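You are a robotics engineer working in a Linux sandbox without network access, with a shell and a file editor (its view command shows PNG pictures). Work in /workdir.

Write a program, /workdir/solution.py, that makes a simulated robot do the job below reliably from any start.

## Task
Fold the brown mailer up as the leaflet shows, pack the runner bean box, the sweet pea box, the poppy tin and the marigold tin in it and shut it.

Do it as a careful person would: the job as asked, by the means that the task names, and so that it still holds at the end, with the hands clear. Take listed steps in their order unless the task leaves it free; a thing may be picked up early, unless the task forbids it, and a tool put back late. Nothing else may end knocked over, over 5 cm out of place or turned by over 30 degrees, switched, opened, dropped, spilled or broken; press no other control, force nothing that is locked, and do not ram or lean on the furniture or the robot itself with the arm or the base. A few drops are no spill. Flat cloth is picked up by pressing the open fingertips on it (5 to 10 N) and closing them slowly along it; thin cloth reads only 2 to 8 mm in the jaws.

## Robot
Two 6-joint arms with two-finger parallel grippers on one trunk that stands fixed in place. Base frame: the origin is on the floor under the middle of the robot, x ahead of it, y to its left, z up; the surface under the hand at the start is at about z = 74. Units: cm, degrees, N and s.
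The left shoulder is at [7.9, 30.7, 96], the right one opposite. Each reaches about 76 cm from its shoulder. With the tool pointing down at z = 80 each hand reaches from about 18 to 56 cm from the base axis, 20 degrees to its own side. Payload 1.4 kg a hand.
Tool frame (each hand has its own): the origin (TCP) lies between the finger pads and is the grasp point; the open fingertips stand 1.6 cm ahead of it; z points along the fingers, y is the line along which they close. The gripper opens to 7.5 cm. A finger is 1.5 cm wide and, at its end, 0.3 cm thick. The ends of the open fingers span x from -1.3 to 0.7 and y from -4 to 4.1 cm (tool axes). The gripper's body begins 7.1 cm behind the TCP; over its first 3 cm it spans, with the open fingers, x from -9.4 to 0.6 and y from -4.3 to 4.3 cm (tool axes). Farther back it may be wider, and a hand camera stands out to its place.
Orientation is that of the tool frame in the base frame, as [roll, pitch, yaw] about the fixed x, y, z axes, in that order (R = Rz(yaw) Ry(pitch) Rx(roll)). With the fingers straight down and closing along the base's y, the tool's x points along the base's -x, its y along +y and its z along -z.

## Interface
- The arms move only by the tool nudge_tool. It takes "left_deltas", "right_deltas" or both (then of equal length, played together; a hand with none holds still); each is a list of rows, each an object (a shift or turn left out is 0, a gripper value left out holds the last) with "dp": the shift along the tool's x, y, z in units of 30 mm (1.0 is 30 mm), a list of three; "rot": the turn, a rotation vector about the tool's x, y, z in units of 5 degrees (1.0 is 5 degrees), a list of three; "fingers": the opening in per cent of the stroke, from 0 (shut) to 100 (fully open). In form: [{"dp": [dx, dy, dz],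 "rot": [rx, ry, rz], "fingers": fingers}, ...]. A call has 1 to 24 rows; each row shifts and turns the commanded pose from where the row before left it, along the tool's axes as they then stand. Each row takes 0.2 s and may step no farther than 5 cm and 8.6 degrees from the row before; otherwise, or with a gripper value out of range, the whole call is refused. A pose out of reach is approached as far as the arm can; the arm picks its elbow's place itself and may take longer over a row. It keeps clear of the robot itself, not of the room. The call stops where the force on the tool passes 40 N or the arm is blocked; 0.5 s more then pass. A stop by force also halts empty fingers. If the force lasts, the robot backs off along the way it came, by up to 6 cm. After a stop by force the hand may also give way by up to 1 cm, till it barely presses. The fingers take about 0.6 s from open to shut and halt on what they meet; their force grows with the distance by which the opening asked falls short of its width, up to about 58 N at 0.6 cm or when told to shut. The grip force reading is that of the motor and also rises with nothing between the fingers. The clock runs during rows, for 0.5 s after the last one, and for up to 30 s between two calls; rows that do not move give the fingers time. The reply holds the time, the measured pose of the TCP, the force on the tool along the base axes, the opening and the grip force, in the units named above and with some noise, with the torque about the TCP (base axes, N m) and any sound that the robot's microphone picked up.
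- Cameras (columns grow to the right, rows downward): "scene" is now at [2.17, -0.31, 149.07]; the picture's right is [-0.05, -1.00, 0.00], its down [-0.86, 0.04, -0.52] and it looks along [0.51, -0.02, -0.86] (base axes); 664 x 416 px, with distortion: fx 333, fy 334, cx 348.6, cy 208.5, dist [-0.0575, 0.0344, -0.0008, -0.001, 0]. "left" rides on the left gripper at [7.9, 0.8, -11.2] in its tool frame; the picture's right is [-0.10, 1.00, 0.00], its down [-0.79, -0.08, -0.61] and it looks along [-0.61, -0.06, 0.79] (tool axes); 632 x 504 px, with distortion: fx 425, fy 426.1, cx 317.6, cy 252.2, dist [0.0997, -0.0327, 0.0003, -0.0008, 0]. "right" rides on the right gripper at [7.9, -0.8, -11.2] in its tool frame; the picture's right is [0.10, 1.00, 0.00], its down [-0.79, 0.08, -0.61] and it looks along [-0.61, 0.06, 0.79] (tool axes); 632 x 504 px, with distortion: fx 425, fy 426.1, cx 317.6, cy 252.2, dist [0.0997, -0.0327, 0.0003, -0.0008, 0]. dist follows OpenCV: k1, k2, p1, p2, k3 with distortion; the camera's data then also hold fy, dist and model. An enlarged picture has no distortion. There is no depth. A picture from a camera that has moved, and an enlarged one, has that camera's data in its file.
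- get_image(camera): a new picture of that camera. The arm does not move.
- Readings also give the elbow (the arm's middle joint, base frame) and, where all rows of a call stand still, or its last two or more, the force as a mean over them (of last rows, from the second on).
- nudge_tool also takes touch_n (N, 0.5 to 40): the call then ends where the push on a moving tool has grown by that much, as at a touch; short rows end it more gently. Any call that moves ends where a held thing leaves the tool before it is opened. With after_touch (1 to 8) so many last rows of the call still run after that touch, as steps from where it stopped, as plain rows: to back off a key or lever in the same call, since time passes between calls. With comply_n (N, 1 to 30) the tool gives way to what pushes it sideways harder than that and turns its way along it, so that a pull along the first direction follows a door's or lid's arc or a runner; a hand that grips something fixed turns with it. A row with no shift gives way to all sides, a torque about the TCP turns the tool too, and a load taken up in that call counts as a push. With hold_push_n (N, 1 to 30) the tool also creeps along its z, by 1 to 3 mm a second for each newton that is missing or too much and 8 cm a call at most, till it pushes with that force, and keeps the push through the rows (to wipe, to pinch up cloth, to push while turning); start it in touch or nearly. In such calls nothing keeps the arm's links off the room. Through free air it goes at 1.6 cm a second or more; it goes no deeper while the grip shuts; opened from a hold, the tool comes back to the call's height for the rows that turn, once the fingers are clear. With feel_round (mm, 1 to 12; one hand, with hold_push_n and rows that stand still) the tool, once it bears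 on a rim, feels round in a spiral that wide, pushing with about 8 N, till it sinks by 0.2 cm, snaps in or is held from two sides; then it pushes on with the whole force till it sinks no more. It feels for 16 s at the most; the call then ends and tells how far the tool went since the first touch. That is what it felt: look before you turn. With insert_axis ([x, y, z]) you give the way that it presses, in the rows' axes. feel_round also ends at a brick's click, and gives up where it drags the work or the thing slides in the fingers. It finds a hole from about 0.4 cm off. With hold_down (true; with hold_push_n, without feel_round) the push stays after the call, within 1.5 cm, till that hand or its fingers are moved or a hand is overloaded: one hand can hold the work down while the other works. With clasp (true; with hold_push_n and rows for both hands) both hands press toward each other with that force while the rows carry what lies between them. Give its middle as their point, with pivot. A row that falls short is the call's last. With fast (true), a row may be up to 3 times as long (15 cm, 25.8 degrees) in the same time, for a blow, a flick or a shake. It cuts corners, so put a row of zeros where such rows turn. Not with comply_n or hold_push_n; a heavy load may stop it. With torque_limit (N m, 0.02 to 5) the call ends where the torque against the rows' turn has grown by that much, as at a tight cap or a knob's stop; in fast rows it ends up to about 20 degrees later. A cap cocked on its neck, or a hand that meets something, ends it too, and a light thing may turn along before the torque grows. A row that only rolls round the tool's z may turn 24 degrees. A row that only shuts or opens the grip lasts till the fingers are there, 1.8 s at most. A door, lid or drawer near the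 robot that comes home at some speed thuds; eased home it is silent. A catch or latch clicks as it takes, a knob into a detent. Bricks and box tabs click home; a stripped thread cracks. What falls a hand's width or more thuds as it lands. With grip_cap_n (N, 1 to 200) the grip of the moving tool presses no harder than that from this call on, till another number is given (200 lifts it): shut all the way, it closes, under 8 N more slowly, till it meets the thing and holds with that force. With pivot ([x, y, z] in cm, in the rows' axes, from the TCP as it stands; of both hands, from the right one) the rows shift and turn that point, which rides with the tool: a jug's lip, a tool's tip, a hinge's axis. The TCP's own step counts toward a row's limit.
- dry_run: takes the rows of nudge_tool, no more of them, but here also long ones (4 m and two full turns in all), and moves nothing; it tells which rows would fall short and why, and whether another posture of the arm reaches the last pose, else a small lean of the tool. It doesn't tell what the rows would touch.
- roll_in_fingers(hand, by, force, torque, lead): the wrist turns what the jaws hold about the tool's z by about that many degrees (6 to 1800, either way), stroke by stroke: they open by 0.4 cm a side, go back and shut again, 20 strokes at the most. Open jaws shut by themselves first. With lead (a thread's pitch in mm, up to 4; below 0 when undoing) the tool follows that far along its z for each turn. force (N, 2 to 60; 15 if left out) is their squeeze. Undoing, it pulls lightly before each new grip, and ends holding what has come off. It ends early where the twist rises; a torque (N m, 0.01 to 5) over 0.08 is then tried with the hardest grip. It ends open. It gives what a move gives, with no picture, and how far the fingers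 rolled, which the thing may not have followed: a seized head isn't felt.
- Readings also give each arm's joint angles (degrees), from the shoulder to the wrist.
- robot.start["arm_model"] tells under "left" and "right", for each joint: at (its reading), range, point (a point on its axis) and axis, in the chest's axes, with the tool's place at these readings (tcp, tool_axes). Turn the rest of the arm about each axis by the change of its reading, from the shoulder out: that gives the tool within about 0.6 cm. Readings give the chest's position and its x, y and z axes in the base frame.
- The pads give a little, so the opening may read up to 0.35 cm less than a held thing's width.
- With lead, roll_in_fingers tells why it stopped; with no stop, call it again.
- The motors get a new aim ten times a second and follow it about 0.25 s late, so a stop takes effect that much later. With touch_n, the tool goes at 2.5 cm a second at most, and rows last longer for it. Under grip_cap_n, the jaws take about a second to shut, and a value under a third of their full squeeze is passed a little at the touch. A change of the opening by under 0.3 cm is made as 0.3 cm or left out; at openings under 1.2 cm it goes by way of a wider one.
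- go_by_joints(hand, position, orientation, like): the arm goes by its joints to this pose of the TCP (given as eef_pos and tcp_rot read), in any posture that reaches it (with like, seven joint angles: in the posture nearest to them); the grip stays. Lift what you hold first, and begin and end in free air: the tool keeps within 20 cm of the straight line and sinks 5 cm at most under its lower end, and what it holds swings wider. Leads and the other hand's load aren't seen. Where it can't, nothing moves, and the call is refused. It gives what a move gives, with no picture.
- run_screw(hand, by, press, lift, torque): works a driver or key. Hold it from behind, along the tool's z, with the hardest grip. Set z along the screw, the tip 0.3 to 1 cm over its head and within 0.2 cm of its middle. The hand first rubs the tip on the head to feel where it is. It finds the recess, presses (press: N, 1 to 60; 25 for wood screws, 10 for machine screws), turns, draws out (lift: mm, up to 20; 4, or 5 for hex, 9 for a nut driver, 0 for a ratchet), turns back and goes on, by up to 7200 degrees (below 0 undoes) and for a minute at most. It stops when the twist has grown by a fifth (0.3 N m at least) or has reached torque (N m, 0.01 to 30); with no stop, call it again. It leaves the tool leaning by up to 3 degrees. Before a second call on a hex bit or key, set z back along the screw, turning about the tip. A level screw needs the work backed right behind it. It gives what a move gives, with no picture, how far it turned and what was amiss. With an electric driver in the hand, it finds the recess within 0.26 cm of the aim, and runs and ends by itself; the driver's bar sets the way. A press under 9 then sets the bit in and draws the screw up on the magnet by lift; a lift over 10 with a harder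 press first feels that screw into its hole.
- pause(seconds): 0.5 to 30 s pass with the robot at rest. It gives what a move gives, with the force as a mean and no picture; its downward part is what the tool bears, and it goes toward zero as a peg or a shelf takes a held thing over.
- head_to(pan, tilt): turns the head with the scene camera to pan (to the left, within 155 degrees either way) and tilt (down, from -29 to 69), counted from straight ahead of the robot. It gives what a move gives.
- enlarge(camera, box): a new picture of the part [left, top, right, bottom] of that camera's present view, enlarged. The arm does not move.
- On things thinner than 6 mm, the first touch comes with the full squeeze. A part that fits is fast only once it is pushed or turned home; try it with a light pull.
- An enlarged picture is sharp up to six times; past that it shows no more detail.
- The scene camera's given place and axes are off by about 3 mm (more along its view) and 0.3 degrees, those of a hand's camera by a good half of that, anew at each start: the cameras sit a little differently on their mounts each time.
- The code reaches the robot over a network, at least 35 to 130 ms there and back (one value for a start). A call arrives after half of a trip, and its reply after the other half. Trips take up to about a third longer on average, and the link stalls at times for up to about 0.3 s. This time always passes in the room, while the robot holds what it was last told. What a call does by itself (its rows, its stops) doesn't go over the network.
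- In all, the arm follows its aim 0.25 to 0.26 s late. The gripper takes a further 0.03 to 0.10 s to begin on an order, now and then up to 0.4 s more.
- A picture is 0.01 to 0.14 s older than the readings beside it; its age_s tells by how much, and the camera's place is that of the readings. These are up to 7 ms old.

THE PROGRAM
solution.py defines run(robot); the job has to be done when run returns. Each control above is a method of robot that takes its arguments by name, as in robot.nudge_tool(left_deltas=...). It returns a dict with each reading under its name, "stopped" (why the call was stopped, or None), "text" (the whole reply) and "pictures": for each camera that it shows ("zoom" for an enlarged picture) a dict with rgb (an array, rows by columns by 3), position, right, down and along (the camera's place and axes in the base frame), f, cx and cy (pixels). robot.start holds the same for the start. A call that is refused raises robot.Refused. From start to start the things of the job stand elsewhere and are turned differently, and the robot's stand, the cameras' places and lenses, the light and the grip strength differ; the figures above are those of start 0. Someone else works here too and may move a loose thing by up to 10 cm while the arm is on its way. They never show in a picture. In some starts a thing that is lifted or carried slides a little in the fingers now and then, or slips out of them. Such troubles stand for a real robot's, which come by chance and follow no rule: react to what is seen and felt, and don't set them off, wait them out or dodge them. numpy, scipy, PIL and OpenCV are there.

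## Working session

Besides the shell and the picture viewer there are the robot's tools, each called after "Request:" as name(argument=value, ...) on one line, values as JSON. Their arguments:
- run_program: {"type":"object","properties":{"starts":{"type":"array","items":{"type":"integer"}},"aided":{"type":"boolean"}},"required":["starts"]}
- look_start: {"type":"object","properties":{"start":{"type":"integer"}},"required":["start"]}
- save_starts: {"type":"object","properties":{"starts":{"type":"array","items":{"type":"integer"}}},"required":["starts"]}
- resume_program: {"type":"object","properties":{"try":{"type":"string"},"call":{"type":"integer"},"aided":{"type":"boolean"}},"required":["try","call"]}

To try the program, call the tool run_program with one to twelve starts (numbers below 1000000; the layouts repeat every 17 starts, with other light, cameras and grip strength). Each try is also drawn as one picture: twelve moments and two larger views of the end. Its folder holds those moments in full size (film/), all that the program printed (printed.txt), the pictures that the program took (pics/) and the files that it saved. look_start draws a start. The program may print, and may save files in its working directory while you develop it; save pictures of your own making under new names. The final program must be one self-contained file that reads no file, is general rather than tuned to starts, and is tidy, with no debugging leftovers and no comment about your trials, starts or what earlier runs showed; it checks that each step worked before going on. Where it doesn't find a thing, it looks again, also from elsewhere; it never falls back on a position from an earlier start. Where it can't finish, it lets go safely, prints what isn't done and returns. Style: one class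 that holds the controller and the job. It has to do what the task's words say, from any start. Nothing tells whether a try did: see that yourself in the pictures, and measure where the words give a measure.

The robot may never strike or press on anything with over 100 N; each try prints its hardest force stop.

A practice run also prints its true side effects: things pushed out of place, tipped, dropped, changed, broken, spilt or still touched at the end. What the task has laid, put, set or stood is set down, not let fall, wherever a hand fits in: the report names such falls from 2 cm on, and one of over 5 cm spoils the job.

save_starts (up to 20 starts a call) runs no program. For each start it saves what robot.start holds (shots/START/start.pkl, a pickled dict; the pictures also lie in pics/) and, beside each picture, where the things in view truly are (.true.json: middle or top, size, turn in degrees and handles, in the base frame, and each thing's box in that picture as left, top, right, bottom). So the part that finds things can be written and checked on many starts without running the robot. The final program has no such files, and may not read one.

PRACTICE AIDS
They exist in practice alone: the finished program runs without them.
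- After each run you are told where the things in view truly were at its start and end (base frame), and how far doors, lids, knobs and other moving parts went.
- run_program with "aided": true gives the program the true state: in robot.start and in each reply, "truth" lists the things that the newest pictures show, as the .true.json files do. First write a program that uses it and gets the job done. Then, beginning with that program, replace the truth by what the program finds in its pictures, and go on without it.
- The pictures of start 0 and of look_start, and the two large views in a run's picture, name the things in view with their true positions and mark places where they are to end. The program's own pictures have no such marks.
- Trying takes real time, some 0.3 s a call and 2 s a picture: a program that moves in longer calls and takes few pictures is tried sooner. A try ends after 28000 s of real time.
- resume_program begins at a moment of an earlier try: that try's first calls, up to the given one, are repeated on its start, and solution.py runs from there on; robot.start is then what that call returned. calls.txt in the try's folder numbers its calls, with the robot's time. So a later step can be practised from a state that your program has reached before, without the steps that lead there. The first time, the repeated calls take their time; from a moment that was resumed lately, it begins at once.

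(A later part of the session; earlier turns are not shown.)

```bash
cd /workdir; cat src/c_vision.py
```

```text
    # ----- Seeing the flat blank -----

    def scene(self, points=None, margin=3.0):
        """A picture from the head, enlarged round the given points."""
        shift, rotation = self.scene_fix

        def mended(picture):
            position, view = camera_pose(picture)
            return posed(picture, position + shift, rotation @ view)

        if points is None:
            self.overview = self.robot.get_image(camera="scene")["pictures"]["scene"]
            return mended(self.overview)
        corners = np.reshape(points, (-1, 1, 3)) + margin * np.vstack([np.eye(3), -np.eye(3)])
        pixels = project(mended(self.overview), corners.reshape(-1, 3))
        size = vec(*self.overview["rgb"].shape[1::-1])
        box = np.r_[np.clip(pixels.min(0), 0, size - 40), np.clip(pixels.max(0), 40, size)]
        reply = self.robot.enlarge(camera="scene", box=[int(b) for b in box])
        return mended(reply["pictures"]["zoom"])

    def hand_view(self, hand):
        picture = self.robot.get_image(camera=hand)["pictures"][hand]
        return posed(picture, *self.true_camera(hand, *self.true_pose(hand, self.joints(hand))))

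    @staticmethod
    def colours(picture):
        """Masks of the card and of the table, and every pixel's hue without the colour cast."""
        logs = np.log(cv2.GaussianBlur(picture["rgb"].astype(np.float32), (0, 0), 0.8) + 4)
        hue = logs[..., :2] - logs[..., 1:]
        some, centre = hue[::4, ::4].reshape(-1, 2), TABLE_HUE
        for radius in (0.12, 0.09, 0.06, 0.05):
            near = np.linalg.norm(some - centre, axis=1) < radius
            if near.sum() > 100:
                centre = some[near].mean(0)
        hue = hue - 0.8 * (centre - TABLE_HUE)
        table = np.linalg.norm(hue - TABLE_HUE, axis=2) < 0.11
        card = np.all((hue > (0.06, 0.14)) & (hue < (0.33, 0.5)), axis=2)
        return card, table, hue

    def match_blank(self, picture, origin, axes, reach, turns, scale):
        """The blank's pose, near the given one, that best fits the picture's colours."""
        card, table, _ = self.colours(picture)
        half, span = int(30 * scale), int((30 + reach) * scale)
        middle = vec(0, 7, 0)
        grid = np.arange(-span, span + 1) / scale
        plane = np.dstack([*np.meshgrid(grid, grid), np.full((len(grid),) * 2, CARD)])
        seen = sample(card * 1.0 - table, project(picture, origin + (plane + middle) @ axes.T))
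        found = []
        for angle in turns:
            shape = np.zeros((2 * half + 1,) * 2, np.uint8)
            corners = (OUTLINE - middle[:2]) @ turn(Z, angle)[:2, :2].T * scale + half
            cv2.fillPoly(shape, [np.round(corners * 8).astype(np.int32)], 1, shift=3)
            pattern = 2.0 * shape - cv2.dilate(shape, np.ones((int(4 * scale) + 1,) * 2, np.uint8))
            fit = cv2.matchTemplate(seen, pattern.astype(np.float32), cv2.TM_CCORR)
            _, score, _, place = cv2.minMaxLoc(fit)
            found.append((score, angle, (vec(*place) - (span - half)) / scale))
        _, angle, shift = max(found, key=lambda f: f[0])
        turned = axes @ turn(Z, angle)
        return origin + axes @ (middle + np.r_[shift, 0]) - turned @ middle, turned

    @staticmethod
    def find_edges(picture, layers, points, normals, reach):
        """Look across each expected edge for the step from card to table."""
        red, card, table = layers
        pixels = project(picture, points)
        tangent = project(picture, points + 0.05 * np.cross(Z, normals)) - pixels
        across = tangent[:, ::-1] * (1, -1) / (np.linalg.norm(tangent, axis=1)[:, None] + 1e-9)
        outward = project(picture, points + 0.05 * normals) - pixels
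        across *= np.sign(np.sum(across * outward, axis=1))[:, None]
        steps = np.arange(-reach - 6, reach + 6.01, 0.5)
        lines = (pixels[:, None] + steps[:, None] * across[:, None]).transpose(2, 0, 1)[::-1]
        level = map_coordinates(red, lines, order=1, mode="nearest")
        on_card, on_table = (map_coordinates(mask, lines, order=0) for mask in (card, table))
        drop = np.pad(level[:, :-2] - level[:, 2:], ((0, 0), (1, 1)))
        k = np.arange(12, len(steps) - 12)
        score = drop[:, k] * (on_card[:, k - 5] & on_card[:, k - 9]
                              & (on_table[:, k + 5] | on_table[:, k + 8] | on_table[:, k + 12]))
        best, each = k[score.argmax(1)], np.arange(len(points))
        a, b, c = (drop[each, best + n] for n in (-1, 0, 1))
        offset = steps[best] + np.clip(0.25 * (a - c) / np.minimum(a - 2 * b + c, -1e-6), -0.5, 0.5)
        good = (score.max(1) > 6) & in_view(picture, pixels, 6)
        return good, pixels + offset[:, None] * across, across

    def fit_view(self, picture, origin, axes):
        """The camera's pose if the blank lies at the given one, and that pose's weight matrix."""
        card, table, _ = self.colours(picture)
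        layers = cv2.GaussianBlur(picture["rgb"][..., 0].astype(np.float32), (0, 0), 0.7), card, table
        rough, rough_axes = self.match_blank(picture, origin, axes, 4, range(-8, 9, 2), 3)
        position, view = camera_pose(picture)
        position = origin + axes @ rough_axes.T @ (position - rough)
        view = axes @ rough_axes.T @ view
        points, normals = map(np.vstack, zip(*[along_edges(p) for p in [OUTLINE] + SLOTS]))
        points, normals = origin + CARD * Z + points @ axes[:, :2].T, normals @ axes[:, :2].T

        def camera(x):
            return posed(picture, position + x[:3], turn(x[3:]) @ view)

        x = np.zeros(6)
        for reach in (25, 14, 7, 3, 2):
            good, edges, across = self.find_edges(camera(x), layers, points, normals, reach)
            if good.sum() < 60:
                return None
            fit = least_squares(
                lambda x: np.r_[np.sum((project(camera(x), points[good]) - edges[good])
                                       * across[good], axis=1), 0.1 * x],
                x, loss="cauchy", f_scale=max(reach / 5, 0.5))
            x = fit.x
        if np.mean(np.abs(fit.fun[:-6]) < 1) < 0.85:
            return None
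        return camera_pose(camera(x)), fit.jac.T @ fit.jac

    def find_blank(self):
        """Locate the flat blank from the head; its known size also trues that camera."""
        for _ in range(3):
            origin, axes = self.match_blank(self.scene(), vec(36, 0, TABLE), np.eye(3), 32,
                                            range(0, 360, 6), 1)
            picture = self.scene(origin + OUTLINE @ axes[:, :2].T, 2)
            origin, axes = self.match_blank(picture, origin, axes, 3, range(-6, 7), 3)
            fitted = self.fit_view(picture, origin, axes)
            if fitted is None:
                continue
            (position, view), _ = fitted
            given, given_view = camera_pose(picture)
            twist = turn(Z, turn_of(given_view @ view.T)[2])
            self.axes = twist @ axes
            self.origin = np.r_[(given + twist @ (origin - position))[:2], TABLE]
            if not self.scene_fix[0].any():
                self.scene_fix = (position - given)[2] * Z, twist @ view @ given_view.T
            self.seen = self.state()
            return
        raise Unfinished("the flat mailer was not found")

    # ----- Seeing the mailer as it is folded -----

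    def state(self, **changes):
        return State(self.origin, self.axes, {**self.angles, **changes})

    def evidence(self, picture):
        """For each pixel: above 0 where it speaks for card, below 0 where it speaks against it."""
        def covered(polygon):
            rim = along_edges(polygon, 0.5)[0]
            pixels = project(picture, np.c_[rim, np.full(len(rim), TABLE)])
            mask = np.zeros(picture["rgb"].shape[:2], np.uint8)
            return cv2.fillConvexPoly(mask, cv2.convexHull(pixels.astype(np.int32)), 1)

        (card, table, _), leaflet = self.colours(picture), covered(self.leaflet)
        against = np.where(table | leaflet, -1, -0.3)
        return (np.where(card, 1 - 0.7 * leaflet, against) * covered(self.top)).astype(np.float32)

    def refine(self, likeness, guess, expected, sizes):
        """The best state near a guess, and its score. A panel whose expected angles differ may be at any."""
        loose = np.ptp(expected, axis=0) > 10
        least, most = np.transpose([(-9, 9), (-9, 9), (-30, 30)] + [FOLD_RANGE[name.split()[-1]] for name in PANELS])
        u, v, yaw, *rest = np.eye(len(least))
        bend = dict(zip(PANELS, rest))
        for hand in self.locked:
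            for name in locked_side(hand):
                bend[name] *= 0
        bend["floor"] *= guess.angles["floor"] > 0
        ways = [0.1 * u, 0.1 * v, 0.4 * yaw, 0.4 * yaw + 0.1 * u, *bend.values(), bend["floor"] + bend["back"],
                bend["back"] - 1.5 * bend["lid"], bend["lid"] - 3 * bend["flap"],
                0.1 * v - 0.5 * bend["back"] + bend["front"],
                *(bend[hand + " outer"] - 2 * bend[hand + " top"] for hand in HANDS)]

        def state(x):
            return State(guess.origin + guess.axes[:, :2] @ x[:2], guess.axes @ turn(Z, x[2]),
                         dict(zip(PANELS, x[3:])))

        def rated(x):
            x = np.clip(x, least, most)
            doubt = np.hypot(3, np.abs(x[3:] - expected).min(0) / 3) - 3
            return likeness(state(x)) - np.where(loose, np.minimum(doubt, 2), doubt).sum(), x

        def along(way, steps):
            tried = [rated(best[1] + step * way) for step in steps if way.any()]
            return max([best] + tried, key=lambda found: found[0])

        best = rated(np.r_[0.0, 0, 0, [guess.angles[name] for name in PANELS]])
        for way in (v, u, 3 * yaw, v, u) if sizes[0] > 4 else ():
            best = along(way, np.arange(-3.2, 3.3, 0.4))
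        for size in sizes:
            for _ in range(5):
                before = best
                for way in ways:
                    best = along(way, (-size, size))
                if best is before:
                    break
                best = along(best[1] - before[1], (0.5, 1, 2))
            for way, free in zip(rest, loose) if size in (8, 2, 1) else ():
                best = along(way, np.arange(-28 + size, 125, 4) - best[1] @ way if free else (-6, -4, 4, 6))
        return best[0], state(best[1])

    def look(self, *outcomes):
        """Find the mailer's pose and angles: as believed, as last seen, or with one of these outcomes."""
        self.park()
        guesses = [self.state(), self.seen] + [self.state(**outcome) for outcome in outcomes]
        expected = np.array([[guess.angles[name] for name in PANELS] for guess in guesses])
        points = np.vstack([placed(panel_poses(guess), CORNERS) for guess in guesses])
        rng = np.random.default_rng(0)
        for margin in (2.5, 10, 20):
            picture = self.scene(points, margin)
            evidence = self.evidence(picture)
            score = likeness(picture, evidence)
            if margin > 5:
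                strays = [State(origin + np.r_[rng.normal(0, margin / 2, 2), 0],
                                axes @ turn(Z, rng.normal(0, 2 * margin)), angles)
                          for origin, axes, angles in guesses for _ in range(500)]
                guesses = guesses + sorted(strays, key=score)[-4:]
            fits = guesses
            for sizes, keep in (((8, 4), 2), ((2, 1, 0.5), 1)):
                rated = sorted((self.refine(score, fit, expected, sizes) for fit in fits), key=lambda fit: -fit[0])
                fits = [fit for _, fit in rated[:keep]]
            found = fits[0]
            shape = silhouette(picture, panel_poses(found))
            left_out = cv2.erode(np.uint8((evidence > 0.9) & (shape == 0)), np.ones((5, 5)))
            bare = cv2.erode(np.uint8(self.colours(picture)[1] & (shape == 1)), np.ones((5, 5)))
            misfit = (left_out.sum() + bare.sum() + 1) / (np.sum(shape * (evidence > 0)) + 1)
            self.dev_look(picture, guesses, None, found, misfit)
            if misfit < 0.02:
                self.origin, self.axes, self.angles = found
                self.seen = self.state()
                return
        raise Unfinished("the mailer was lost from sight")

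    # ----- Calibrating the arms on the blank -----

    def is_free(self, hand, tip, axes, guess=None, floor=TABLE + 4):
        """Joint angles if the pose is in easy reach and clear of the table and the robot's stand."""
        tcp = tip - axes @ TIP
        camera, heel = tcp + axes @ (9, 0, -11), tcp + axes @ (-9, 0, -7)
        if min(camera[2], heel[2]) < floor + 2 or min(camera[0], heel[0]) < 23:
            return None
        angles, margin = self.inverse(hand, tcp, axes, guess)
        return angles if margin > 7 else None

    def calibration_poses(self, hand, count):
        """Varied poses from which the hand's camera sees much of the blank's outline."""
        rng = np.random.default_rng(0)
        outline = self.origin + along_edges(OUTLINE, 1.0)[0] @ self.axes[:, :2].T
        poses = []
        for _ in range(3000):
            tip = vec(rng.uniform(30, 46), -SIDE[hand] * rng.uniform(-4, 26), rng.uniform(81, 87))
            axes = turn(np.r_[rng.uniform(-38, 38, 2), 0]) @ turn(Z, rng.uniform(-90, 90)) @ DOWN
            camera = posed(self.lens[hand], *self.true_camera(hand, tip - axes @ TIP, axes))
            pixels = project(camera, outline)
            pixels = pixels[in_view(camera, pixels, 10) & (pixels[:, 1] < 300)]
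            if len(pixels) > 55 and np.sqrt(np.linalg.eigvalsh(np.cov(pixels.T))[0]) > 55:
                angles = self.is_free(hand, tip, axes)
                if angles is not None and np.all(np.abs(angles[3:] - (15, 90, 0)) < (60, 55, 85)):
                    poses.append((angles, tip, axes))
            if len(poses) == 60:
                break
        chosen = poses[:1]
        while len(chosen) < min(count, len(poses)):
            chosen.append(max(poses, key=lambda p: min(np.linalg.norm(p[0] - c[0]) for c in chosen)))
        return [pose[1:] for pose in sorted(chosen, key=lambda p: p[0][5])]

    def fit_errors(self, hand, views):
        """Fit the arm's errors to views (joint angles, camera pose, weight). Gives the worst miss."""
        terms = []
        for angles, (position, view), weight in views:
            lever = np.eye(6)
            lever[:3, 3:] = np.radians(np.cross(np.eye(3), 16 * view[:, 2]).T)
            spread = lever @ np.linalg.inv(weight) @ lever.T + np.diag([0.05] * 3 + [0.1] * 3) ** 2
            terms.append((angles, self.gravity_torques(hand, angles), position, view, lever,
                          np.linalg.inv(np.linalg.cholesky(spread))))

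        def misses(errors):
            out = [(errors - ERROR_MEAN) / ERROR_SPREAD]
            for angles, torques, position, view, lever, whiten in terms:
                pose = self.true_pose(hand, angles, errors, torques)
                at, axes = self.true_camera(hand, *pose, errors)
                spin = np.degrees(cv2.Rodrigues(axes @ view.T)[0].ravel())
                out.append(whiten @ lever @ np.r_[at - position, spin])
            return np.concatenate(out)

        fit = least_squares(misses, self.errors[hand], x_scale=10 * ERROR_SPREAD, max_nfev=8)
        self.errors[hand] = fit.x
        self.aim[hand] = Waypoint(*self.tip(hand, self.command[hand]))
        return np.linalg.norm(fit.fun[len(ERROR_MEAN):].reshape(-1, 6), axis=1).max()

    def calibrate(self, hand):
        """Learn where the hand truly is, from its camera's views of the blank."""
        for count in (8, 10, 12):
            views = []
            for tip, axes in self.calibration_poses(hand, count):
                self.move({hand: [(tip, axes, 0), (tip, axes)]})
                if fitted := self.fit_view(self.hand_view(hand), self.origin, self.axes):
                    views.append((self.joints(hand), *fitted))
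            self.park()
            before = self.origin
            self.find_blank()
            unmoved = np.linalg.norm(self.origin - before) < 0.15
            self.log("calibration", hand, len(views), (self.origin - before).round(2))
            if unmoved and len(views) >= 6 and self.fit_errors(hand, views) < 7:
                return
        raise Unfinished(f"the {hand} hand's camera did not make out the mailer")
```

```bash
cd /workdir; cat src/d_packs.py src/e_slide.py
```

```text
    # ----- Seeing the table and the packs -----

    def survey(self):
        """Find the table's top, and the part of it that the leaflet takes."""
        picture = self.scene()
        _, table, hue = self.colours(picture)
        level = picture["rgb"].mean(2)
        white = (np.linalg.norm(hue - (0, 0.06), axis=2) < 0.13) & (level > 1.25 * np.median(level[table]))
        grid = np.dstack(np.meshgrid(np.arange(10, 110, 0.5), np.arange(-80, 80, 0.5), TABLE))

        def largest(mask):
            _, labels, stats, _ = cv2.connectedComponentsWithStats(mask.astype(np.uint8))
            if stats[1:, cv2.CC_STAT_AREA].max(initial=0) < 400:
                raise Unfinished("the table and the leaflet were not made out")
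            points = grid[labels == 1 + stats[1:, cv2.CC_STAT_AREA].argmax()][:, :2]
            return cv2.convexHull(points.astype(np.float32))[:, 0].astype(float)

        pixels = project(picture, grid)
        self.top = largest(cv2.morphologyEx(sample(table, pixels), cv2.MORPH_CLOSE, np.ones((3, 3))) > 0.5)
        self.leaflet = largest((sample(white, pixels) > 0.5) & (depth_in(self.top, grid) > 3))
        self.middle = (self.top[:, 1].min() + self.top[:, 1].max()) / 4

    def pack_mask(self, picture, name):
        apart = np.linalg.norm(self.colours(picture)[2] - PACKS[name].hue, axis=2)
        mask = (apart < 0.5 * np.linalg.norm(PACKS[name].hue - TABLE_HUE)).astype(np.uint8)
        return cv2.morphologyEx(cv2.medianBlur(mask, 3), cv2.MORPH_CLOSE, np.ones((7, 7)))

    def fit_pack(self, picture, name):
        """The pack of this name, if the picture shows it on the table."""
        kind, mask = PACKS[name], self.pack_mask(picture, name)
        ways = np.array([(cos(a), sin(a)) for a in range(0, 360, 10)])
        box = np.array([*product((-0.5, 0.5), (-0.5, 0.5), (0, 1))])
        length, width, height = kind.size
        contours = cv2.findContours(mask, cv2.RETR_EXTERNAL, cv2.CHAIN_APPROX_SIMPLE)[0]
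        found = []
        for contour in sorted(contours, key=lambda c: -cv2.contourArea(cv2.convexHull(c)))[:3]:
            contour = contour[:, 0].astype(float)
            ray = camera_pose(picture)[1] @ np.r_[(contour.mean(0) - (picture["cx"], picture["cy"])) / picture["f"], 1]
            distance = (TABLE + 1 - picture["position"][2]) / min(ray[2], -0.01)
            middle = picture["position"] + distance * ray
            farthest = contour[np.argmax(contour @ ways.T, axis=0)]
            whole = in_view(picture, farthest, 1)
            if whole.mean() < 0.6 or depth_in(self.top, middle) < -1:
                continue

            def misses(x, size):
                corners = project(picture, np.r_[x[:2], TABLE] + (box * size - box * 0.15) @ turn(Z, x[2]).T)
                miss = np.max(corners @ ways.T, axis=0) - np.sum(farthest * ways, axis=1)
                return miss[whole] * distance / picture["f"]

            for size, yaw in product((kind.size, (length, height, width), (width, height, length)), (0, 60, 120)):
                fit = least_squares(misses, np.r_[middle[:2], yaw], x_scale=(1, 1, 15), args=(size,),
                                    loss="soft_l1", f_scale=0.15, max_nfev=15)
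                found.append((np.abs(fit.fun).mean() + 0.05 * (size != kind.size),
                              Pack(np.r_[fit.x[:2], TABLE], turn(Z, fit.x[2]), vec(*size))))
        miss, pack = min(found, key=lambda f: f[0], default=(1, None))
        self.dev_set(miss=miss)
        return pack if miss < 0.3 else None

    def find_packs(self, names):
        """Look for packs on the table: where they were last seen, all over it, and with the hands' cameras."""
        known = [self.packs.pop(name).foot for name in names if name in self.packs]
        (near, right), (_, left) = self.top.min(0), self.top.max(0)
        tiles = [vec(x, y, TABLE) for x in near + vec(12, 28, 44)
                 for y in np.linspace(right + 14, left - 14, 5)]
        for place in known + tiles:
            missing = [name for name in names if name not in self.packs]
            if not missing:
                break
            picture = self.scene([place], 14)
            for name in missing:
                if pack := self.fit_pack(picture, name):
                    self.packs[name] = pack
        for hand, x, y in product(HANDS, (30, 44), (42, 22, 2)):
            missing = [name for name in names if name not in self.packs]
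            if missing:
                self.log("lookout", missing)
                self.move({hand: self.way_to(hand, vec(x, -y * SIDE[hand], 102), turn(Y, -35) @ DOWN, 7.5)})
                for picture, name in product((self.hand_view(hand), self.scene()), missing):
                    if name not in self.packs and (pack := self.fit_pack(picture, name)):
                        self.packs[name] = pack
                self.park()
        return all(name in self.packs for name in names)

    # ----- Handling the packs -----

    def off_packs(self, points, but=None):
        """How far the points stay from the packs on the table."""
        return min(((np.abs((points - pack.foot) @ pack.axes) - pack.size * (0.5, 0.5, 1)).max(1).min()
                    for name, pack in self.packs.items() if name != but), default=np.inf)

    def reach(self, hand, tip, axes, guess=None, opening=0, elbow=45, holding=None):
        """Joint angles if the hand gets there with ease, clear of the stand and the things."""
        hull = tip + hand_hull(opening) @ axes.T
        wrist, ends = tip + axes @ (-4.2, 0, -18.2), self.top[:, 1]
        if not ends.min() + 5 < wrist[1] < ends.max() - 5:
            return None
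        if (hull[12:, 2].min() < TABLE + 1 or depth_in(self.leaflet, hull).max() > -2
                or np.any((hull[:, 0] < STAND_FRONT + 2.2) & (np.abs(hull[:, 2] - 85.5) < 7.5))):
            return None
        u, v, w = ((hull - self.origin) @ self.axes).T
        at_walls = (np.abs(u) < 11) & (np.abs(v) < 6.7) & (w < 7)
        at_lid = (np.abs(u) < 14.6) & (np.abs(v - 7.5) < 2.5) & (w > 5)
        if self.off_packs(hull, holding) < 0.8 or self.locked and np.any(at_walls | at_lid):
            return None
        angles, margin = self.inverse(hand, tip - axes @ TIP, axes, guess)
        bend = angles[3] - self.errors[hand][3]
        return angles if margin > 7 and angles[2] > elbow and bend < WRIST_BEND else None

    def holds_at(self, grasp, foot, heading, name):
        """The waypoint at which a grasp holds a pack that lies there; None if out of reach."""
        point = Waypoint(foot + heading @ grasp.tip, heading @ grasp.axes)
        free = all(self.reach(grasp.hand, tip, point.axes, None, 7.5, 35, name) is not None
                   for tip in (point.tip, hover(point)))
        return point if free else None

    def plan_grasp(self, name, pack, for_packing):
        """The plainest grasp of a pack that lies flat, and its heading in the pack's axes."""
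        if pack.size[2] > 3:
            return None
        plans = []
        for hand, quarter, lean, twist, tilt, end in product(
                HANDS, range(4), (-42, -30, -15, 0, 15, 30, 42), (0, -12, 12), (0, -9, 9), (0, 1, -1)):
            length, width = np.roll(pack.size[:2], quarter)
            plain = lean == 30 and not (quarter % 2 or tilt or end)
            if width + abs(twist) / 12 < 6.5 and (plain or not for_packing):
                cost = (abs(lean - 30) / 12 + abs(twist) / 5 + abs(tilt) / 3 + 2 * (quarter % 2) + abs(end)
                        + np.clip(pack.foot[1] * SIDE[hand] / 4, 0, 9))
                back = end * (length / 2 - 1.6) or 0.5
                plans.append((cost, hand, 90 * quarter + twist, lean, tilt, back, width))
        for _, hand, heading, lean, tilt, back, width in sorted(plans):
            axes = turn(X, tilt) @ turn(Y, -lean) @ DOWN
            lowest = np.min(hand_hull(width)[:12] @ axes[2])
            grasp = Grasp(hand, vec(-back, 0, 0.15 * pack.size[2] - lowest), axes, width)
            if self.holds_at(grasp, pack.foot, pack.axes @ turn(Z, heading), name):
                self.dev_set(plan=(hand[0], heading, lean, tilt, round(back, 1)))
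                return grasp, heading
        return None

    def take(self, name, grasp, heading):
        """Look at a pack from close by and grip it. False if it is not where it was, or not held."""
        hand, pack = grasp.hand, self.packs[name]
        point = self.holds_at(grasp, pack.foot, pack.axes @ turn(Z, heading), name)
        if not self.move({hand: self.way_to(hand, hover(point), point.axes, 7.5) + [(None, None)]}):
            return False
        seen = self.fit_pack(self.hand_view(hand), name)
        if seen is None or np.any(seen.size != pack.size):
            self.log("not seen", name, self.miss)
            return False
        spin = wrap(turn_of(pack.axes.T @ seen.axes)[2], 180)
        self.log("take", name, self.plan, (seen.foot - pack.foot)[:2].round(1), round(spin))
        if np.linalg.norm(seen.foot - pack.foot) > 2 or abs(spin) > 10:
            return False
        axes = pack.axes @ turn(Z, heading + spin)
        point = Waypoint(seen.foot + axes @ grasp.tip, axes @ grasp.axes)
        if not self.move({hand: [(hover(point), point.axes), point]}, step=1.5, touch_n=18):
            return False
        self.move({hand: [(None, None, 0)]}, grip_cap_n=GENTLE_GRIP)
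        self.log("gap", self.gap(hand), self.reply[hand + "_gripper_force"], self.lag(hand).round(1))
        return self.holding(grasp)

    def holding(self, grasp):
        return abs(self.gap(grasp.hand) - grasp.width) < 0.6

    def set_down(self, grasp, way):
        """Carry the held pack along the waypoints and let go of it; if stopped, lower it where it is."""
        hand, last = grasp.hand, way[-1]
        carried = (self.move({hand: way[:-1]}, step=3, swing=7, carrying=True) and self.holding(grasp)
                   and self.move({hand: [last, last._replace(push=-2 * Z)]}, step=1, carrying=True))
        self.log("set down", carried, self.gap(hand), self.lag(hand).round(1))
        if self.holding(grasp) and not carried:
            tip = self.aim[hand].tip
            self.move({hand: [(np.r_[tip[:2], TABLE + grasp.tip[2]], None)]}, step=1, carrying=True, touch_n=15)
        wide = grasp.width + 0.8
        self.move({hand: [self.aim[hand]._replace(opening=wide)] * 3}, grip_cap_n=200)

    def draw_back(self, hand, distance=9):
        tip, axes = self.aim[hand][:2]
        self.move({hand: [(tip + distance * unit(Z - axes[:, 2]), None)]}, step=3)

    def rake(self, name):
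        """Hook a finger over a pack's far edge and draw it nearer, or topple it if it stands on edge."""
        pack = self.packs[name]
        hand = HANDS[int(pack.foot[1] < 0)]
        away = unit((pack.foot - self.chain[hand]["point"][0]) * (1, 1, 0))
        if pack.size[2] > 3:
            away = pack.axes[:, 1] * np.sign(pack.axes[:, 1] @ away)
        local = np.round(pack.axes.T @ away, 3)
        edge = np.sign(local) * (pack.size / 2) * np.where(np.abs(local) > 0.7, 1, -0.7)
        edge = pack.foot + pack.axes @ edge + pack.size[2] * Z
        for lean, roll in product((30, 40, 50, 58), (1, -1)):
            axes = frame(sin(lean) * away - cos(lean) * Z, roll * np.cross(Z, away))
            tip = edge + axes[:, 2] + 0.4 * Z
            if self.reach(hand, tip + Z, axes, None, 0, 33, name) is not None:
                self.log("rake", lean, roll)
                if self.move({hand: self.way_to(hand, tip + 5 * (Z - away), axes, 0) + [(tip + 1.2 * Z, None)]}):
                    self.move({hand: [(tip - k * away, None, 0, -1.5 * Z) for k in (0, 8)]}, step=1)
                return self.draw_back(hand, 6)
        raise Unfinished(f"the {name} is out of reach")

    def in_the_way(self, name):
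        pack = self.packs[name]
        return abs(pack.foot[1] - self.middle) < (22 if self.locked else 39) or not self.plan_grasp(name, pack, True)

    def spare_place(self, name, grasp, heading):
        """Where, beside the work, this grasp can lay a pack so that it is easily taken again."""
        pack, shoulder = self.packs[name], self.chain[grasp.hand]["point"][0]
        blank = self.card_points()
        places = []
        for x, aside in product(range(30, 62, 2), range(41, 52, 2)):
            foot = vec(x, self.middle - SIDE[grasp.hand] * aside, TABLE)
            others = [np.linalg.norm(foot - other.foot) - 12.5 for other in self.packs.values() if other is not pack]
            room = min(np.linalg.norm(blank - foot, axis=1).min() - 7, depth_in(self.top, foot) - 6, *others)
            if room > 0:
                cost = abs(x - 39) / 4 - min(aside, 43) / 2 - min(room, 1.5)
                places.append((cost, np.degrees(np.arctan2(*(foot - shoulder)[1::-1])), tuple(foot)))
        for (_, bearing, foot), swing in product(sorted(places), (0, -30, 30, -60, 60, -90, 90)):
            axes = turn(Z, bearing + swing)
            laid = Pack(vec(*foot), axes @ turn(Z, -90 * round(heading / 90)), pack.size)
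            point = self.holds_at(grasp, laid.foot, axes, name)
            if point and self.plan_grasp(name, laid, True):
                return laid, point
        raise Unfinished(f"there is no room for the {name}")

    def clear_table(self):
        """Lay the packs beside the work, ready to be taken."""
        for _ in range(12):
            self.park()
            if not self.find_packs([name for name in PACKS if name not in self.packed]):
                raise Unfinished("not all the packs were found")
            waiting = [name for name in self.packs if self.in_the_way(name)]
            if not waiting:
                return
            plans = {name: self.plan_grasp(name, self.packs[name], False) for name in waiting}
            name = max(waiting, key=lambda n: (bool(plans[n]), abs(self.packs[n].foot[1])))
            if not plans[name]:
                self.rake(name)
                continue
            grasp, heading = self.plan_grasp(name, self.packs[name], False)
            laid, point = self.spare_place(name, grasp, heading)
            self.log("stage", name, self.packs[name].foot[:2].round(), laid.foot[:2])
            if self.take(name, grasp, heading):
                hand, lift = grasp.hand, 3.2 * Z
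                self.move({hand: [(self.aim[hand].tip + lift, None)]}, step=1.5, carrying=True)
                self.set_down(grasp, self.way_to(hand, point.tip + lift, point.axes) + [point])
                self.packs[name] = laid
            self.move({grasp.hand: [(None, None, 7.5)] * 2}, grip_cap_n=200)
            self.draw_back(grasp.hand)
        raise Unfinished("the packs could not be laid aside")

    # ----- Sliding the flat blank into place -----

    def room_for(self, origin, axes):
        """How far the flat blank, lying so, is from the leaflet, the packs and the table's edge."""
        outline = origin + along_edges(OUTLINE, 1.0)[0] @ axes[:, :2].T
        return min(-depth_in(self.leaflet, outline).max(), self.off_packs(outline),
                   depth_in(self.top, origin + axes @ HUB) - 7)

    def sideways_place(self):
        """Where the hub is to be while the lid points to one side."""
        x = min(max(39, self.top[:, 0].min() + 14.5), self.leaflet[:, 0].min() - 24.5)
        return vec(x, self.middle, TABLE)

    def out_of_place(self, origin, axes):
        return (np.linalg.norm(origin + axes @ HUB - self.sideways_place())
                + abs(wrap(turn_of(axes)[2], 180)) / 5)

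    def in_notches(self, notches, origin, axes, out=0.0):
        """Each hand's waypoint on the table, in its notch or so far out of it."""
        across = axes @ unit(notches[0][0] - notches[1][0])
        points = {}
        for hand, (place, way) in zip(HANDS, notches):
            foot = origin + axes @ (place + out * way)
            if across[1] < 0.3 or depth_in(self.top, foot) < 1.5:
                return None
            for lean in (0, 15, -15, 28, -28, 40):
                tool = turn(across, -lean) @ frame(-Z, np.cross(Z, across))
                corner = tool @ (0.75 * np.sign(lean), 0, 0)
                if self.reach(hand, foot - corner, tool) is not None:
                    points[hand] = Waypoint(foot - corner, tool, 0, 3 * SIDE[hand] * across - 4 * Z)
                    break
            else:
                return None
        return points

    def plan_slide(self, shunned):
        """The pair of notches, and the poses on the way, that bring the blank nearest its place."""
        hub, yaw = self.origin + self.axes @ HUB, turn_of(self.axes)[2]
        room = min(self.room_for(self.origin, self.axes) - 0.2, 1.5)
        pairs = [(k, (a, b)) for k, (a, b) in enumerate(permutations(NOTCHES, 2))
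                 if min(a[1] @ unit(a[0] - b[0]), b[1] @ unit(b[0] - a[0])) > 0.68
                 and np.linalg.norm(a[0] - b[0]) > 20 and self.in_notches((a, b), self.origin, self.axes, 2.2)]
        plans = []
        for spin, ahead in product((wrap(-yaw), wrap(180 - yaw), 0), (0, -5, 5)):
            poses = []
            for part in np.linspace(0, 1, 9):
                axes = turn(Z, yaw + part * spin)
                origin = hub + part * (self.sideways_place() + ahead * X - hub) - axes @ HUB
                if abs(spin) > 125 or self.room_for(origin, axes) < room:
                    break
                poses.append((origin, axes))
            for k, notches in pairs:
                way, lean = [], 0
                for pose in poses:
                    if not (points := self.in_notches(notches, *pose)):
                        break
                    way.append(points)
                    lean = max(lean, *(1 + point.axes[2, 2] for point in points.values()))
                    plans.append((self.out_of_place(*pose) + 8 * lean + 5 * shunned.count(k), k, notches, way[:]))
        return min((plan for plan in plans if len(plan[3]) > 1), key=lambda plan: plan[0], default=None)

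    def place_blank(self):
        """Slide the blank between two fingertips until it lies in front with the lid to one side."""
        shunned = []
        for slides in range(9):
            before = self.out_of_place(self.origin, self.axes)
            if before < 3.5 + 0.35 * slides and self.room_for(self.origin, self.axes) > 0.7:
                return
            if not (plan := self.plan_slide(shunned)):
                break
            cost, k, notches, way = plan
            self.log("slide %.1f -> %.1f" % (before, cost), [n[0][:2] for n in notches], len(way),
                     [round(np.degrees(np.arccos(-p.axes[2, 2].clip(-1, 1)))) for w in (way[0], way[-1]) for p in w.values()])
            start = self.in_notches(notches, self.origin, self.axes, 2.2)
            if self.move({hand: self.way_to(hand, point.tip + 7 * Z, point.axes, 0)
                          + [(point.tip + Z, None), point._replace(push=-4 * Z)] for hand, point in start.items()}):
                self.move({hand: [points[hand] for points in way] for hand in HANDS}, step=1.3, swing=5)
            self.move({hand: [(self.aim[hand].tip + 1.5 * Z, None)] for hand in HANDS}, step=0.5)
            self.park()
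            self.find_blank()
            if self.out_of_place(self.origin, self.axes) > before - 2:
                shunned.append(k)
        raise Unfinished("the flat mailer could not be slid into place")
```

```bash
cd /workdir; cat src/f_fold.py
```

```text
    # ----- Folding: the front and back walls -----

    def tool(self, toward_u, toward_v, camera_side=(0, -1)):
        """Tool axes with the fingers down, but tilted by these angles toward +u and +v."""
        slope = np.tan(np.radians([toward_u, toward_v]))
        return self.axes @ frame(np.r_[slope, -1], vec(*camera_side, 0))

    def on(self, panel, u, v, angles, axes=None, opening=None, press=0.0, shove=0.0, off=0.4):
        """A waypoint on a panel's outer face, at the place that is (u, v) in the flat blank.

        The panel is pressed the way that it folds, and shoved toward its crease.
        """
        rotation, shift = folded({**self.angles, "floor": 0, **angles})[panel]
        push = rotation @ np.r_[-shove * vec(*PANELS[panel].way), press]
        return Waypoint(self.at(*(rotation @ vec(u, v, -off) + shift)), axes, opening, self.axes @ push)

    @staticmethod
    def by_pad(point, outward):
        """The same waypoint for the pad of one open finger: the one on the outward side."""
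        across = point.axes[:, 1] * np.sign(point.axes[:, 1] @ outward)
        return point._replace(tip=point.tip - across * point.opening / 2)

    def pinning(self, u, v, axes, force):
        """Waypoints that come down on flat card and pin it to the table."""
        return [(self.at(u, v, 1.6), axes, 0), (self.at(u, v, 0.5), axes, 0, -force * Z)]

    def lift_edge(self, hand, edge, angles, shove):
        """Swing flat card up by the friction of a pad on its edge; anew and harder if it slips off."""
        for shove in shove + np.arange(4):
            self.go({hand: [edge(5, 1.2), edge(0, 1, -3)]})
            self.go({hand: [edge(0, 0, -4, shove), edge(0, 0, -2, shove), edge(0, 0, -2, shove)]}, step=1)
            self.go({hand: [edge(a, 0, min(a / 4, 2.5), shove) for a in angles]}, step=1)
            give = self.tip(hand, self.command[hand])[0] - self.aim[hand].tip
            self.st("lift %d lag %.2f" % (shove, self.lag(hand) @ give / (give @ give)), hand)
            if self.lag(hand) @ give < 0.55 * give @ give:
                return self.go({hand: [edge(0.7 * angles[-1], shove=0.4 * shove), edge(0.45 * angles[-1], 0.3),
                                       edge(0.45 * angles[-1], 3)]}, step=1.5)
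            self.go({hand: [edge(angles[-1], 2)]})
        raise Interrupted("the card slipped off the finger")

    def raise_walls(self):
        """With the lid to one side: crease the front and back walls so that they stay up."""
        rear, fore = HANDS if self.axes[1, 1] > 0 else HANDS[::-1]
        near = -np.sign(self.axes[0, 0])
        u = 3 * near * (1 if self.origin[0] > 35.5 else -1)

        def lean(angle):
            return frame(vec(0, -near * sin(angle), -cos(angle)), -X)

        def swung(angle, radius):
            return self.at(u, 5.65 + radius * cos(angle), radius * sin(angle))

        def edge(angle, beyond=0.0, lift=0.0, shove=0.0):
            push = self.axes @ turn(X, -angle) @ vec(0, shove, lift)
            point = Waypoint(swung(180 - angle, 17.1 + beyond), self.tool(0, 5, (near, 0)), 7.5, push)
            return self.by_pad(point, -self.axes[:, 1])

        def front(angle, press=0.0, shove=0.0, off=0.4):
            return self.on("front", u, -10.15, {"front": angle}, lean(54 + angle / 12), 0, press, shove, off)

        def back(angle, press=0.0, off=0.4):
            return self.on("back", u, 11.4, {"back": angle}, lean(-56), 0, press, off=off)

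        rest = max(self.angles["back"], 6)
        if self.angles["front"] < 14:
            # A little fold in the back crease leaves both ends of the blank off the table.
            self.go({rear: self.way_to(rear, self.at(u, 7.5, 8), lean(-50), 0) + self.pinning(u, 7.5, lean(-50), 18),
                     fore: self.way_to(fore, *edge(25, 3)[:3])})
            self.lift_edge(fore, edge, (3, 8, 16, 26, 35), 12)
            self.st("rocked")
            to_floor = [(self.at(u, 7.5, 0.5), None), (self.at(u, 7, 3), lean(-34)), (self.at(u, 0, 3), None)]
        else:
            self.go({rear: self.way_to(rear, self.at(u, 1, 9), lean(-34), 0),
                     fore: self.way_to(fore, self.at(u, -17, 9), lean(8), 0)})
            to_floor = [(self.at(u, 0, 3), None)]
        # The shut fingers slide under the front wall and fold it over.
        self.go({fore: [(self.at(u, -16, 7), lean(8), 0), (self.at(u, -15, 3), lean(54)), (self.at(u, -13, 0.65), None)]})
        self.st("ramp", fore)
        self.go({fore: [(self.at(u, -9.6, 0.65), None)]}, step=1.2)
        self.go({rear: to_floor})
        self.go({rear: [(self.at(u, 0, 0.5), None, 0, -18 * Z)]}, step=1)
        self.go({fore: [front(a, 6.5) for a in (15, 30, 50, 70, 90, 110, 125, 138)]}, step=1.5)
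        self.go({fore: [front(144, 9), front(145, 12, 5)]})
        self.st("front over", fore)
        if self.tip(fore)[0][2] < TABLE + 1.1:
            raise Interrupted("the front wall was missed")
        # The folded front wall pins the mailer while the other hand goes round behind the lid.
        low = max(rest - 12, 0)
        self.go({rear: [(self.at(u, 0.3, 0.5), None), (self.at(u, 3, 6), None), (swung(rest + 12, 25.5), None),
                        (swung(low + 7, 25), lean(-56)), (swung(low + 1.5, 23.7), None)]})
        self.st("ramp", rear)
        self.go({rear: [(swung(low + 1.8, 21), None), (swung(low + 3, 20), None)]}, step=1.2)
        self.go({rear: [(swung(a, radius), lean(-tilt)) for a, radius, tilt in (
            (10, 20, 58), (20, 19.8, 64), (30, 19.5, 68), (40, 18.5, 68), (50, 16, 68), (58, 13, 66), (67, 10, 62),
            (78, 7, 58)) if a > low] + [back(a, 5.5) for a in (100, 120, 132, 142)]}, step=2)
        self.st("back over", rear, fore)
        self.go({fore: [front(145, 11, 3)], rear: [back(146, 8)]})
        for _ in range(2):
            self.robot.pause(seconds=22)
        self.st("pressed", rear, fore)
        self.go({fore: [front(140, 8, 4)], rear: [back(a, off=0.5) for a in (135, 110, 85, 55)]
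                 + [(self.at(u, 17, 5), lean(-50))]}, step=1.5)
        self.go({fore: [front(a, off=0.5) for a in (135, 110, 80, 55)] + [(self.at(u, -14, 6), lean(40))]}, step=2)
        # As it springs back, the front wall pushes the mailer off the finger.
        self.origin, self.axes = self.at(0, 2), self.axes @ turn(Z, 1.5 * u)
        self.angles.update(floor=0, front=86, back=83)

    def carry_plan(self, origin, yaw):
        """The hand and the waypoints that take the mailer by its front wall farthest toward a pose."""
        spin = wrap(yaw - turn_of(self.axes)[2])
        wall, _ = folded(self.angles)["front"]
        card, plans = KDTree(self.card_points()), []
        for hand, u, side, lean in product(HANDS, (-6, -3, 3, 6), (1, -1), (-25, 0, 25)):
            if (self.chain[hand]["point"][0] - self.origin) @ self.axes[:, 1] > -5:
                continue
            axes = self.axes @ wall @ turn(Z, lean) @ frame(Y, side * X)
            tip = self.on("front", u, -8.6, {}, off=0).tip
            way, angles = [], self.reach(hand, tip - 3 * axes[:, 2], axes)
            for part in np.linspace(0, 1, 9):
                swing, place = turn(Z, part * spin), self.origin + part * (origin - self.origin)
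                pose = place + swing @ (tip - self.origin), swing @ axes
                if angles is None or (angles := self.reach(hand, *pose, angles)) is None:
                    break
                centres, radii = (balls[-9:] for balls in self.arm_balls(hand, angles, 0))
                if np.min(card.query(self.origin + (centres - place) @ swing)[0] - radii) < 1.2:
                    break
                way.append(Waypoint(*pose))
                cost = abs(u) + abs(lean) / 5 + way[0].tip[1] * SIDE[hand] - 50 * len(way)
                plans.append((cost, hand, way[:], place, swing @ self.axes))
        if not plans:
            raise Unfinished("the front wall is out of reach")
        return min(plans, key=lambda plan: plan[0])[1:]

    def facing_place(self):
        """Where the mailer is to stand while its front wall faces the robot."""
        return vec(min(max(40.3, self.top[:, 0].min() + 8), self.farthest() - 1.2), self.middle, TABLE)

    def farthest(self):
        """How far out the mailer may stand and leave the wrists room in front of the leaflet."""
        return max(self.leaflet[:, 0].min() - 19, 39.5)

    def is_facing(self, slack=1.0):
        return (np.linalg.norm(self.origin - self.facing_place()) < 2 * slack and self.origin[0] < self.farthest()
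                and abs(wrap(turn_of(self.axes)[2] + 90)) < 6 * slack)

    def carry(self):
        """Take the mailer by its front wall and turn it to face the robot, as far as one grip goes."""
        hand, way, origin, axes = self.carry_plan(self.facing_place(), -90)
        first, last = way[0], way[-1]
        self.log("carry", hand, len(way))
        self.go({hand: self.way_to(hand, first.tip - 7 * first.axes[:, 2], first.axes, 4) + [first]})
        self.go({hand: [(None, None, 0)]}, grip_cap_n=20)
        self.go({hand: [(point.tip + 0.4 * Z, point.axes) for point in way] + [last]}, step=2, swing=5)
        self.origin, self.axes = origin, axes
        self.go({hand: [(None, None, 3), (None, None, 3), (last.tip - 7 * last.axes[:, 2], None)]},
                grip_cap_n=200)

    # ----- Folding: the ears and the sides -----

    def pin_floor(self, hand, u, force, v=-0.7):
        """Reach into the mailer and pin its floor."""
        axes = self.tool(-30 * SIDE[hand], 27)
        inside = self.at(u, -0.7, 1.6)
        self.go({hand: self.way_to(hand, inside - 10 * axes[:, 2], axes, 0) + [(inside, axes)]
                 + self.pinning(u, v, axes, force)})
        if self.reply[hand + "_ft_force"][2] > 25:
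            self.go({hand: [self.aim[hand]._replace(push=-force * 23 / self.reply[hand + "_ft_force"][2] * Z)]})

    def unpin(self, hand):
        tip, axes = self.aim[hand][:2]
        inside = self.at((tip - self.origin) @ self.axes[:, 0], -0.7, 1.6)
        self.go({hand: [(tip, axes), (tip + Z, axes), (inside, axes), (inside - 11 * axes[:, 2], axes)]})

    def ears_out(self, hand):
        return [ear for ear in ("back", "front") if self.angles[f"{hand} {ear} ear"] < 87]

    def fold_ears(self, hand):
        """Bend the ears of one side well past square, so that they stay turned in.

        The pinning hand leans the front wall out a little, which keeps its ear off the floor.
        """
        side, other = SIDE[hand], OTHER[hand]
        # The ear's angle, and how far the hand leans out, leans to the robot and is rolled there.
        leans = {"back": ([0, 60, 90, 145], [50, 45, 40, 25], [14, 18, 28, 38], [0, 0, 0, 0]),
                 "front": ([0, 60, 90, 145], [15, 30, 35, 38], [22, 16, 10, 0], [2.4, 0.9, 0.3, 0])}
        self.pin_floor(other, -2 * side, 16, -2.4 if self.angles["front"] > 80 else -0.7)
        self.angles["front"] = min(self.angles["front"], 80)
        self.st("pinned", other)
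        for ear in self.ears_out(hand):
            name, (stages, out, back, aside) = f"{hand} {ear} ear", leans[ear]
            v, most, outside = (7.8, 157, 19) if ear == "back" else (-7.8, 144, 13.8)
            start = self.angles[name]
            clear = -3 * self.axes @ unit(folded(self.angles)[name][0][:, 2] * (1, 1, 0))

            def behind(angle, press=0.0, u=13.8):
                axes = self.tool(-side * np.interp(angle, stages, out), np.interp(angle, stages, back),
                                 (side * np.interp(angle, stages, aside), -1))
                return self.on(name, side * u, v, {name: angle}, axes, 0, press)

            first = behind(start, u=outside)
            self.go({hand: self.way_to(hand, first.tip + clear + 8 * Z, first.axes, 0)
                     + [(first.tip + clear, None), (behind(start).tip + clear, None)]})
            self.st("behind", hand)
            self.angles[name] = 45
            self.go({hand: [behind(a, np.clip(a / 10, 0, 2.3)) for a in (start, 25, 50, 75, 100, 120, 140, most)
                            if a >= start]}, step=1.5)
            self.st(name, hand)
            if side * self.lag(hand) @ self.axes[:, 0] < 1.5:
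                self.angles[name] = 95
                self.robot.pause(seconds=14)
            self.go({hand: [behind(a) for a in (135, 115, 95, 65)]}, step=1)
            self.go({hand: [(self.at(side * 16, np.sign(v) * 3, 7), None)]})
        self.unpin(other)

    def square_walls(self, hand):
        """Nudge the back and front walls upright, from where folding the ears has left them."""
        side = SIDE[hand]

        def back(angle, press=0.0, u=8.3):
            return self.on("back", side * u, 9.4, {"back": angle}, self.tool(-66 * side, 18), 0, press, off=1.1)

        def front(angle, press=0.0):
            return self.on("front", side * 4, -9.6, {"front": angle}, self.tool(-25 * side, 18, (side, -1)), 0, press)

        wide = 1.2 * self.axes[:, 1]
        self.go({hand: self.way_to(hand, self.at(side * 19, 3, 7), back(0).axes, 0)
                 + [(back(50, u=16).tip + wide, None), (back(50).tip + wide, None)]})
        self.go({hand: [back(70), back(92, 3.5)]}, step=1)
        self.go({hand: [back(90), back(70)]}, step=0.5)
        self.go({hand: [back(65, u=16), (self.at(side * 17, -4, 9), front(0).axes), (front(45).tip + 7 * Z, None),
                        front(45)]})
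        self.go({hand: [front(70), front(91, 2)]}, step=1)
        self.go({hand: [front(70)]}, step=0.6)
        self.go({hand: [(front(55).tip + 8 * Z, None)]})
        self.angles.update(front=85, back=85)
        self.st("square")

    def bend(self, hand):
        """How far a side's inner wall is bent from its outer wall."""
        return self.angles[hand + " top"] + self.angles[hand + " inner"]

    def on_inner(self, hand, outer, bend, u, *more, **named):
        """A waypoint on a side's inner wall, with the outer wall up and the two bent so far."""
        angles = {f"{hand} outer": outer, f"{hand} top": bend / 2, f"{hand} inner": bend / 2}
        return self.on(f"{hand} inner", SIDE[hand] * u, 0, angles, *more, **named)

    def curl_side(self, hand):
        """Bend the end of a side's flat strip up a little, and slide the shut fingers under it."""
        side = SIDE[hand]

        def edge(bend, beyond=0.0, lift=0.0, shove=0.0):
            point = self.on_inner(hand, 0, bend, 22.1 + beyond, self.tool(-12 * side, 3), 2.8, lift, shove, off=0.14)
            return self.by_pad(point, side * self.axes[:, 0])

        self.go({hand: self.way_to(hand, *edge(50, 4)[:3])})
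        self.lift_edge(hand, edge, (5, 12, 25, 40, 54, 66), 8)
        self.go({hand: [(self.at(side * 25, 0, 6), None), (self.at(side * 25, 0, 6), self.tool(-54 * side, 10), 0),
                        (self.at(side * 23.6, 0, 0.75), None)]})
        self.st("ramp", hand)
        self.go({hand: [(self.at(side * 21.3, 0, 0.75), None), (self.at(side * 20.1, 0, 1.1), None)]}, step=0.8)

    def roll_side(self, hand):
        """Stand a side's outer wall up against the ears, and turn its inner wall in over them."""
        side, outer, bend = SIDE[hand], self.angles[hand + " outer"], max(self.bend(hand), 35)

        def behind(outer, bend, lean, opening, press=0.0, u=19.8, off=0.2):
            point = self.on_inner(hand, outer, bend, u, self.tool(-side * lean, 22), opening, press, off=off)
            return self.by_pad(point, -side * self.axes[:, 0])

        rise = [(a, bend, lean, opening) for a, lean, opening in (
            (0, 48, 0), (15, 45, 1.5), (40, 38, 5), (65, 33, 7.5), (90, 30, 7.5)) if a > outer - 15]
        if outer < 15:
            self.curl_side(hand)
        else:
            self.go({hand: self.way_to(hand, *behind(outer, bend, *rise[0][2:], off=2.5)[:3])})
        self.go({hand: [behind(*stage, 2) for stage in rise]}, step=0.8)
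        self.st("up", hand)
        self.go({OTHER[hand]: [self.aim[OTHER[hand]]._replace(push=-13 * Z)],
                 hand: [behind(90, *stage) for stage in (
                     (60, 30, 7.5, 4), (90, 22, 7.5, 3.5, 20.3), (115, 14, 7, 3.5, 20.6)) if stage[0] > bend - 25]},
                step=1)
        self.st("over", hand)

    def gather_side(self, hand):
        """Come astride a side that has sprung back curled, stand it up and turn its inner wall down."""
        side, name = SIDE[hand], hand + " outer"

        def astride(outer, lean, opening, press=0.0, off=0.2):
            point = self.on(name, side * 15, 0, {name: outer}, self.tool(-side * lean, 22), opening, press, off=off)
            return self.by_pad(point, side * self.axes[:, 0])

        first = astride(self.angles[name], 42, 7.5, off=0.6)
        self.go({hand: self.way_to(hand, first.tip - 5 * first.axes[:, 2], first.axes, 7.5) + [first]})
        self.st("astride", hand)
        for stage in ((70, 38, 7.5, 2), (90, 35, 7.5, 3.5), (90, 30, 4.4, 3.5), (90, 12, 4.4, 3.5), (90, 0, 4.4, 3)):
            self.go({hand: [astride(*stage)]}, step=0.8)
            self.st(str(stage), hand)

    def seat_tabs(self, hand):
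        """A hard pinch brings a side's tabs over their slots, and under a light one they can be pushed in.

        The gripper often sticks between the two, so its force is checked.
        """
        pinch = Waypoint(self.at(SIDE[hand] * 9.6, 0, 2.1), self.tool(0, 22), 0)
        for _ in range(14):
            self.move({hand: [pinch._replace(opening=1.7)] * 2}, step=0.5)
            for cap in (200, 5):
                self.move({hand: [pinch] * 3}, grip_cap_n=cap)
            self.sl("pinched", hand)
            if not 0.6 < self.gap(hand) < 1.6:
                raise Interrupted("the side wall is not between the fingers")
            for down in (9, 14, 19, 23) if self.reply[hand + "_gripper_force"] < 16 else ():
                if self.clicks < 2 and self.tip(hand)[0][2] > TABLE + 0.8:
                    self.move({hand: [pinch._replace(push=-down * Z)]})
                    self.sl("  down %d" % down, hand)
            if self.clicks >= 2:
                break
        self.go({hand: [pinch, pinch._replace(opening=3), pinch._replace(opening=3)]}, grip_cap_n=200)

    def lock_side(self, hand):
        """Roll a side's wall over, pinch it flat and push its two tabs home in the floor."""
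        side, other, upright = SIDE[hand], OTHER[hand], self.tool(0, 22)
        self.pin_floor(other, side, 22)
        self.st("pinned", other)
        if self.angles[hand + " outer"] > 80:
            self.go({hand: self.way_to(hand, self.at(side * 8, -3, 10), upright, 7)
                     + [(self.at(side * 8, 0, 2.8), upright)]})
        else:
            if not self.locked and min(self.angles["front"], self.angles["back"]) < 82:
                self.square_walls(hand)
            (self.gather_side if self.angles[hand + " outer"] > 30 and self.bend(hand) > 70 else self.roll_side)(hand)
        self.angles.update({f"{hand} {part}": angle for part, angle in LOCKED_SIDE.items()})
        inward = -2 * side * self.axes[:, 0]
        for gap, w, down in ((4.6, 2.8, 2), (3.2, 1.6, 4), (2.3, 1.1, 4)):
            self.go({hand: [(self.at(side * (10.2 - gap / 2), 0, w), upright, gap, inward - down * Z)]}, step=0.6)
            self.sl("gap %.1f" % gap, hand)
        # From here on the other hand only keeps the mailer from being lifted.
        self.move({other: [(self.aim[other].tip + 0.7 * Z, None)]})
        self.seat_tabs(hand)
        self.go({hand: [(self.at(side * 9.5, -3, 10), None)]})
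        self.unpin(other)

    def press_side(self, hand):
        """Press a rolled side wall right down on its tabs."""
        side = SIDE[hand]
        top = Waypoint(self.at(side * 9.7, 0, 6.1), self.tool(-8 * side, 20, (side, 0)), 0)
        if self.move({hand: self.way_to(hand, top.tip + 3 * Z, top.axes, 0) + [top]}):
            self.move({hand: [top._replace(push=-down * Z) for down in (12, 22, 22, 22, 0)]})
        self.sl("pressed", hand)
        self.move({hand: [(self.aim[hand].tip + 4 * Z, None)]})
        self.look()
```

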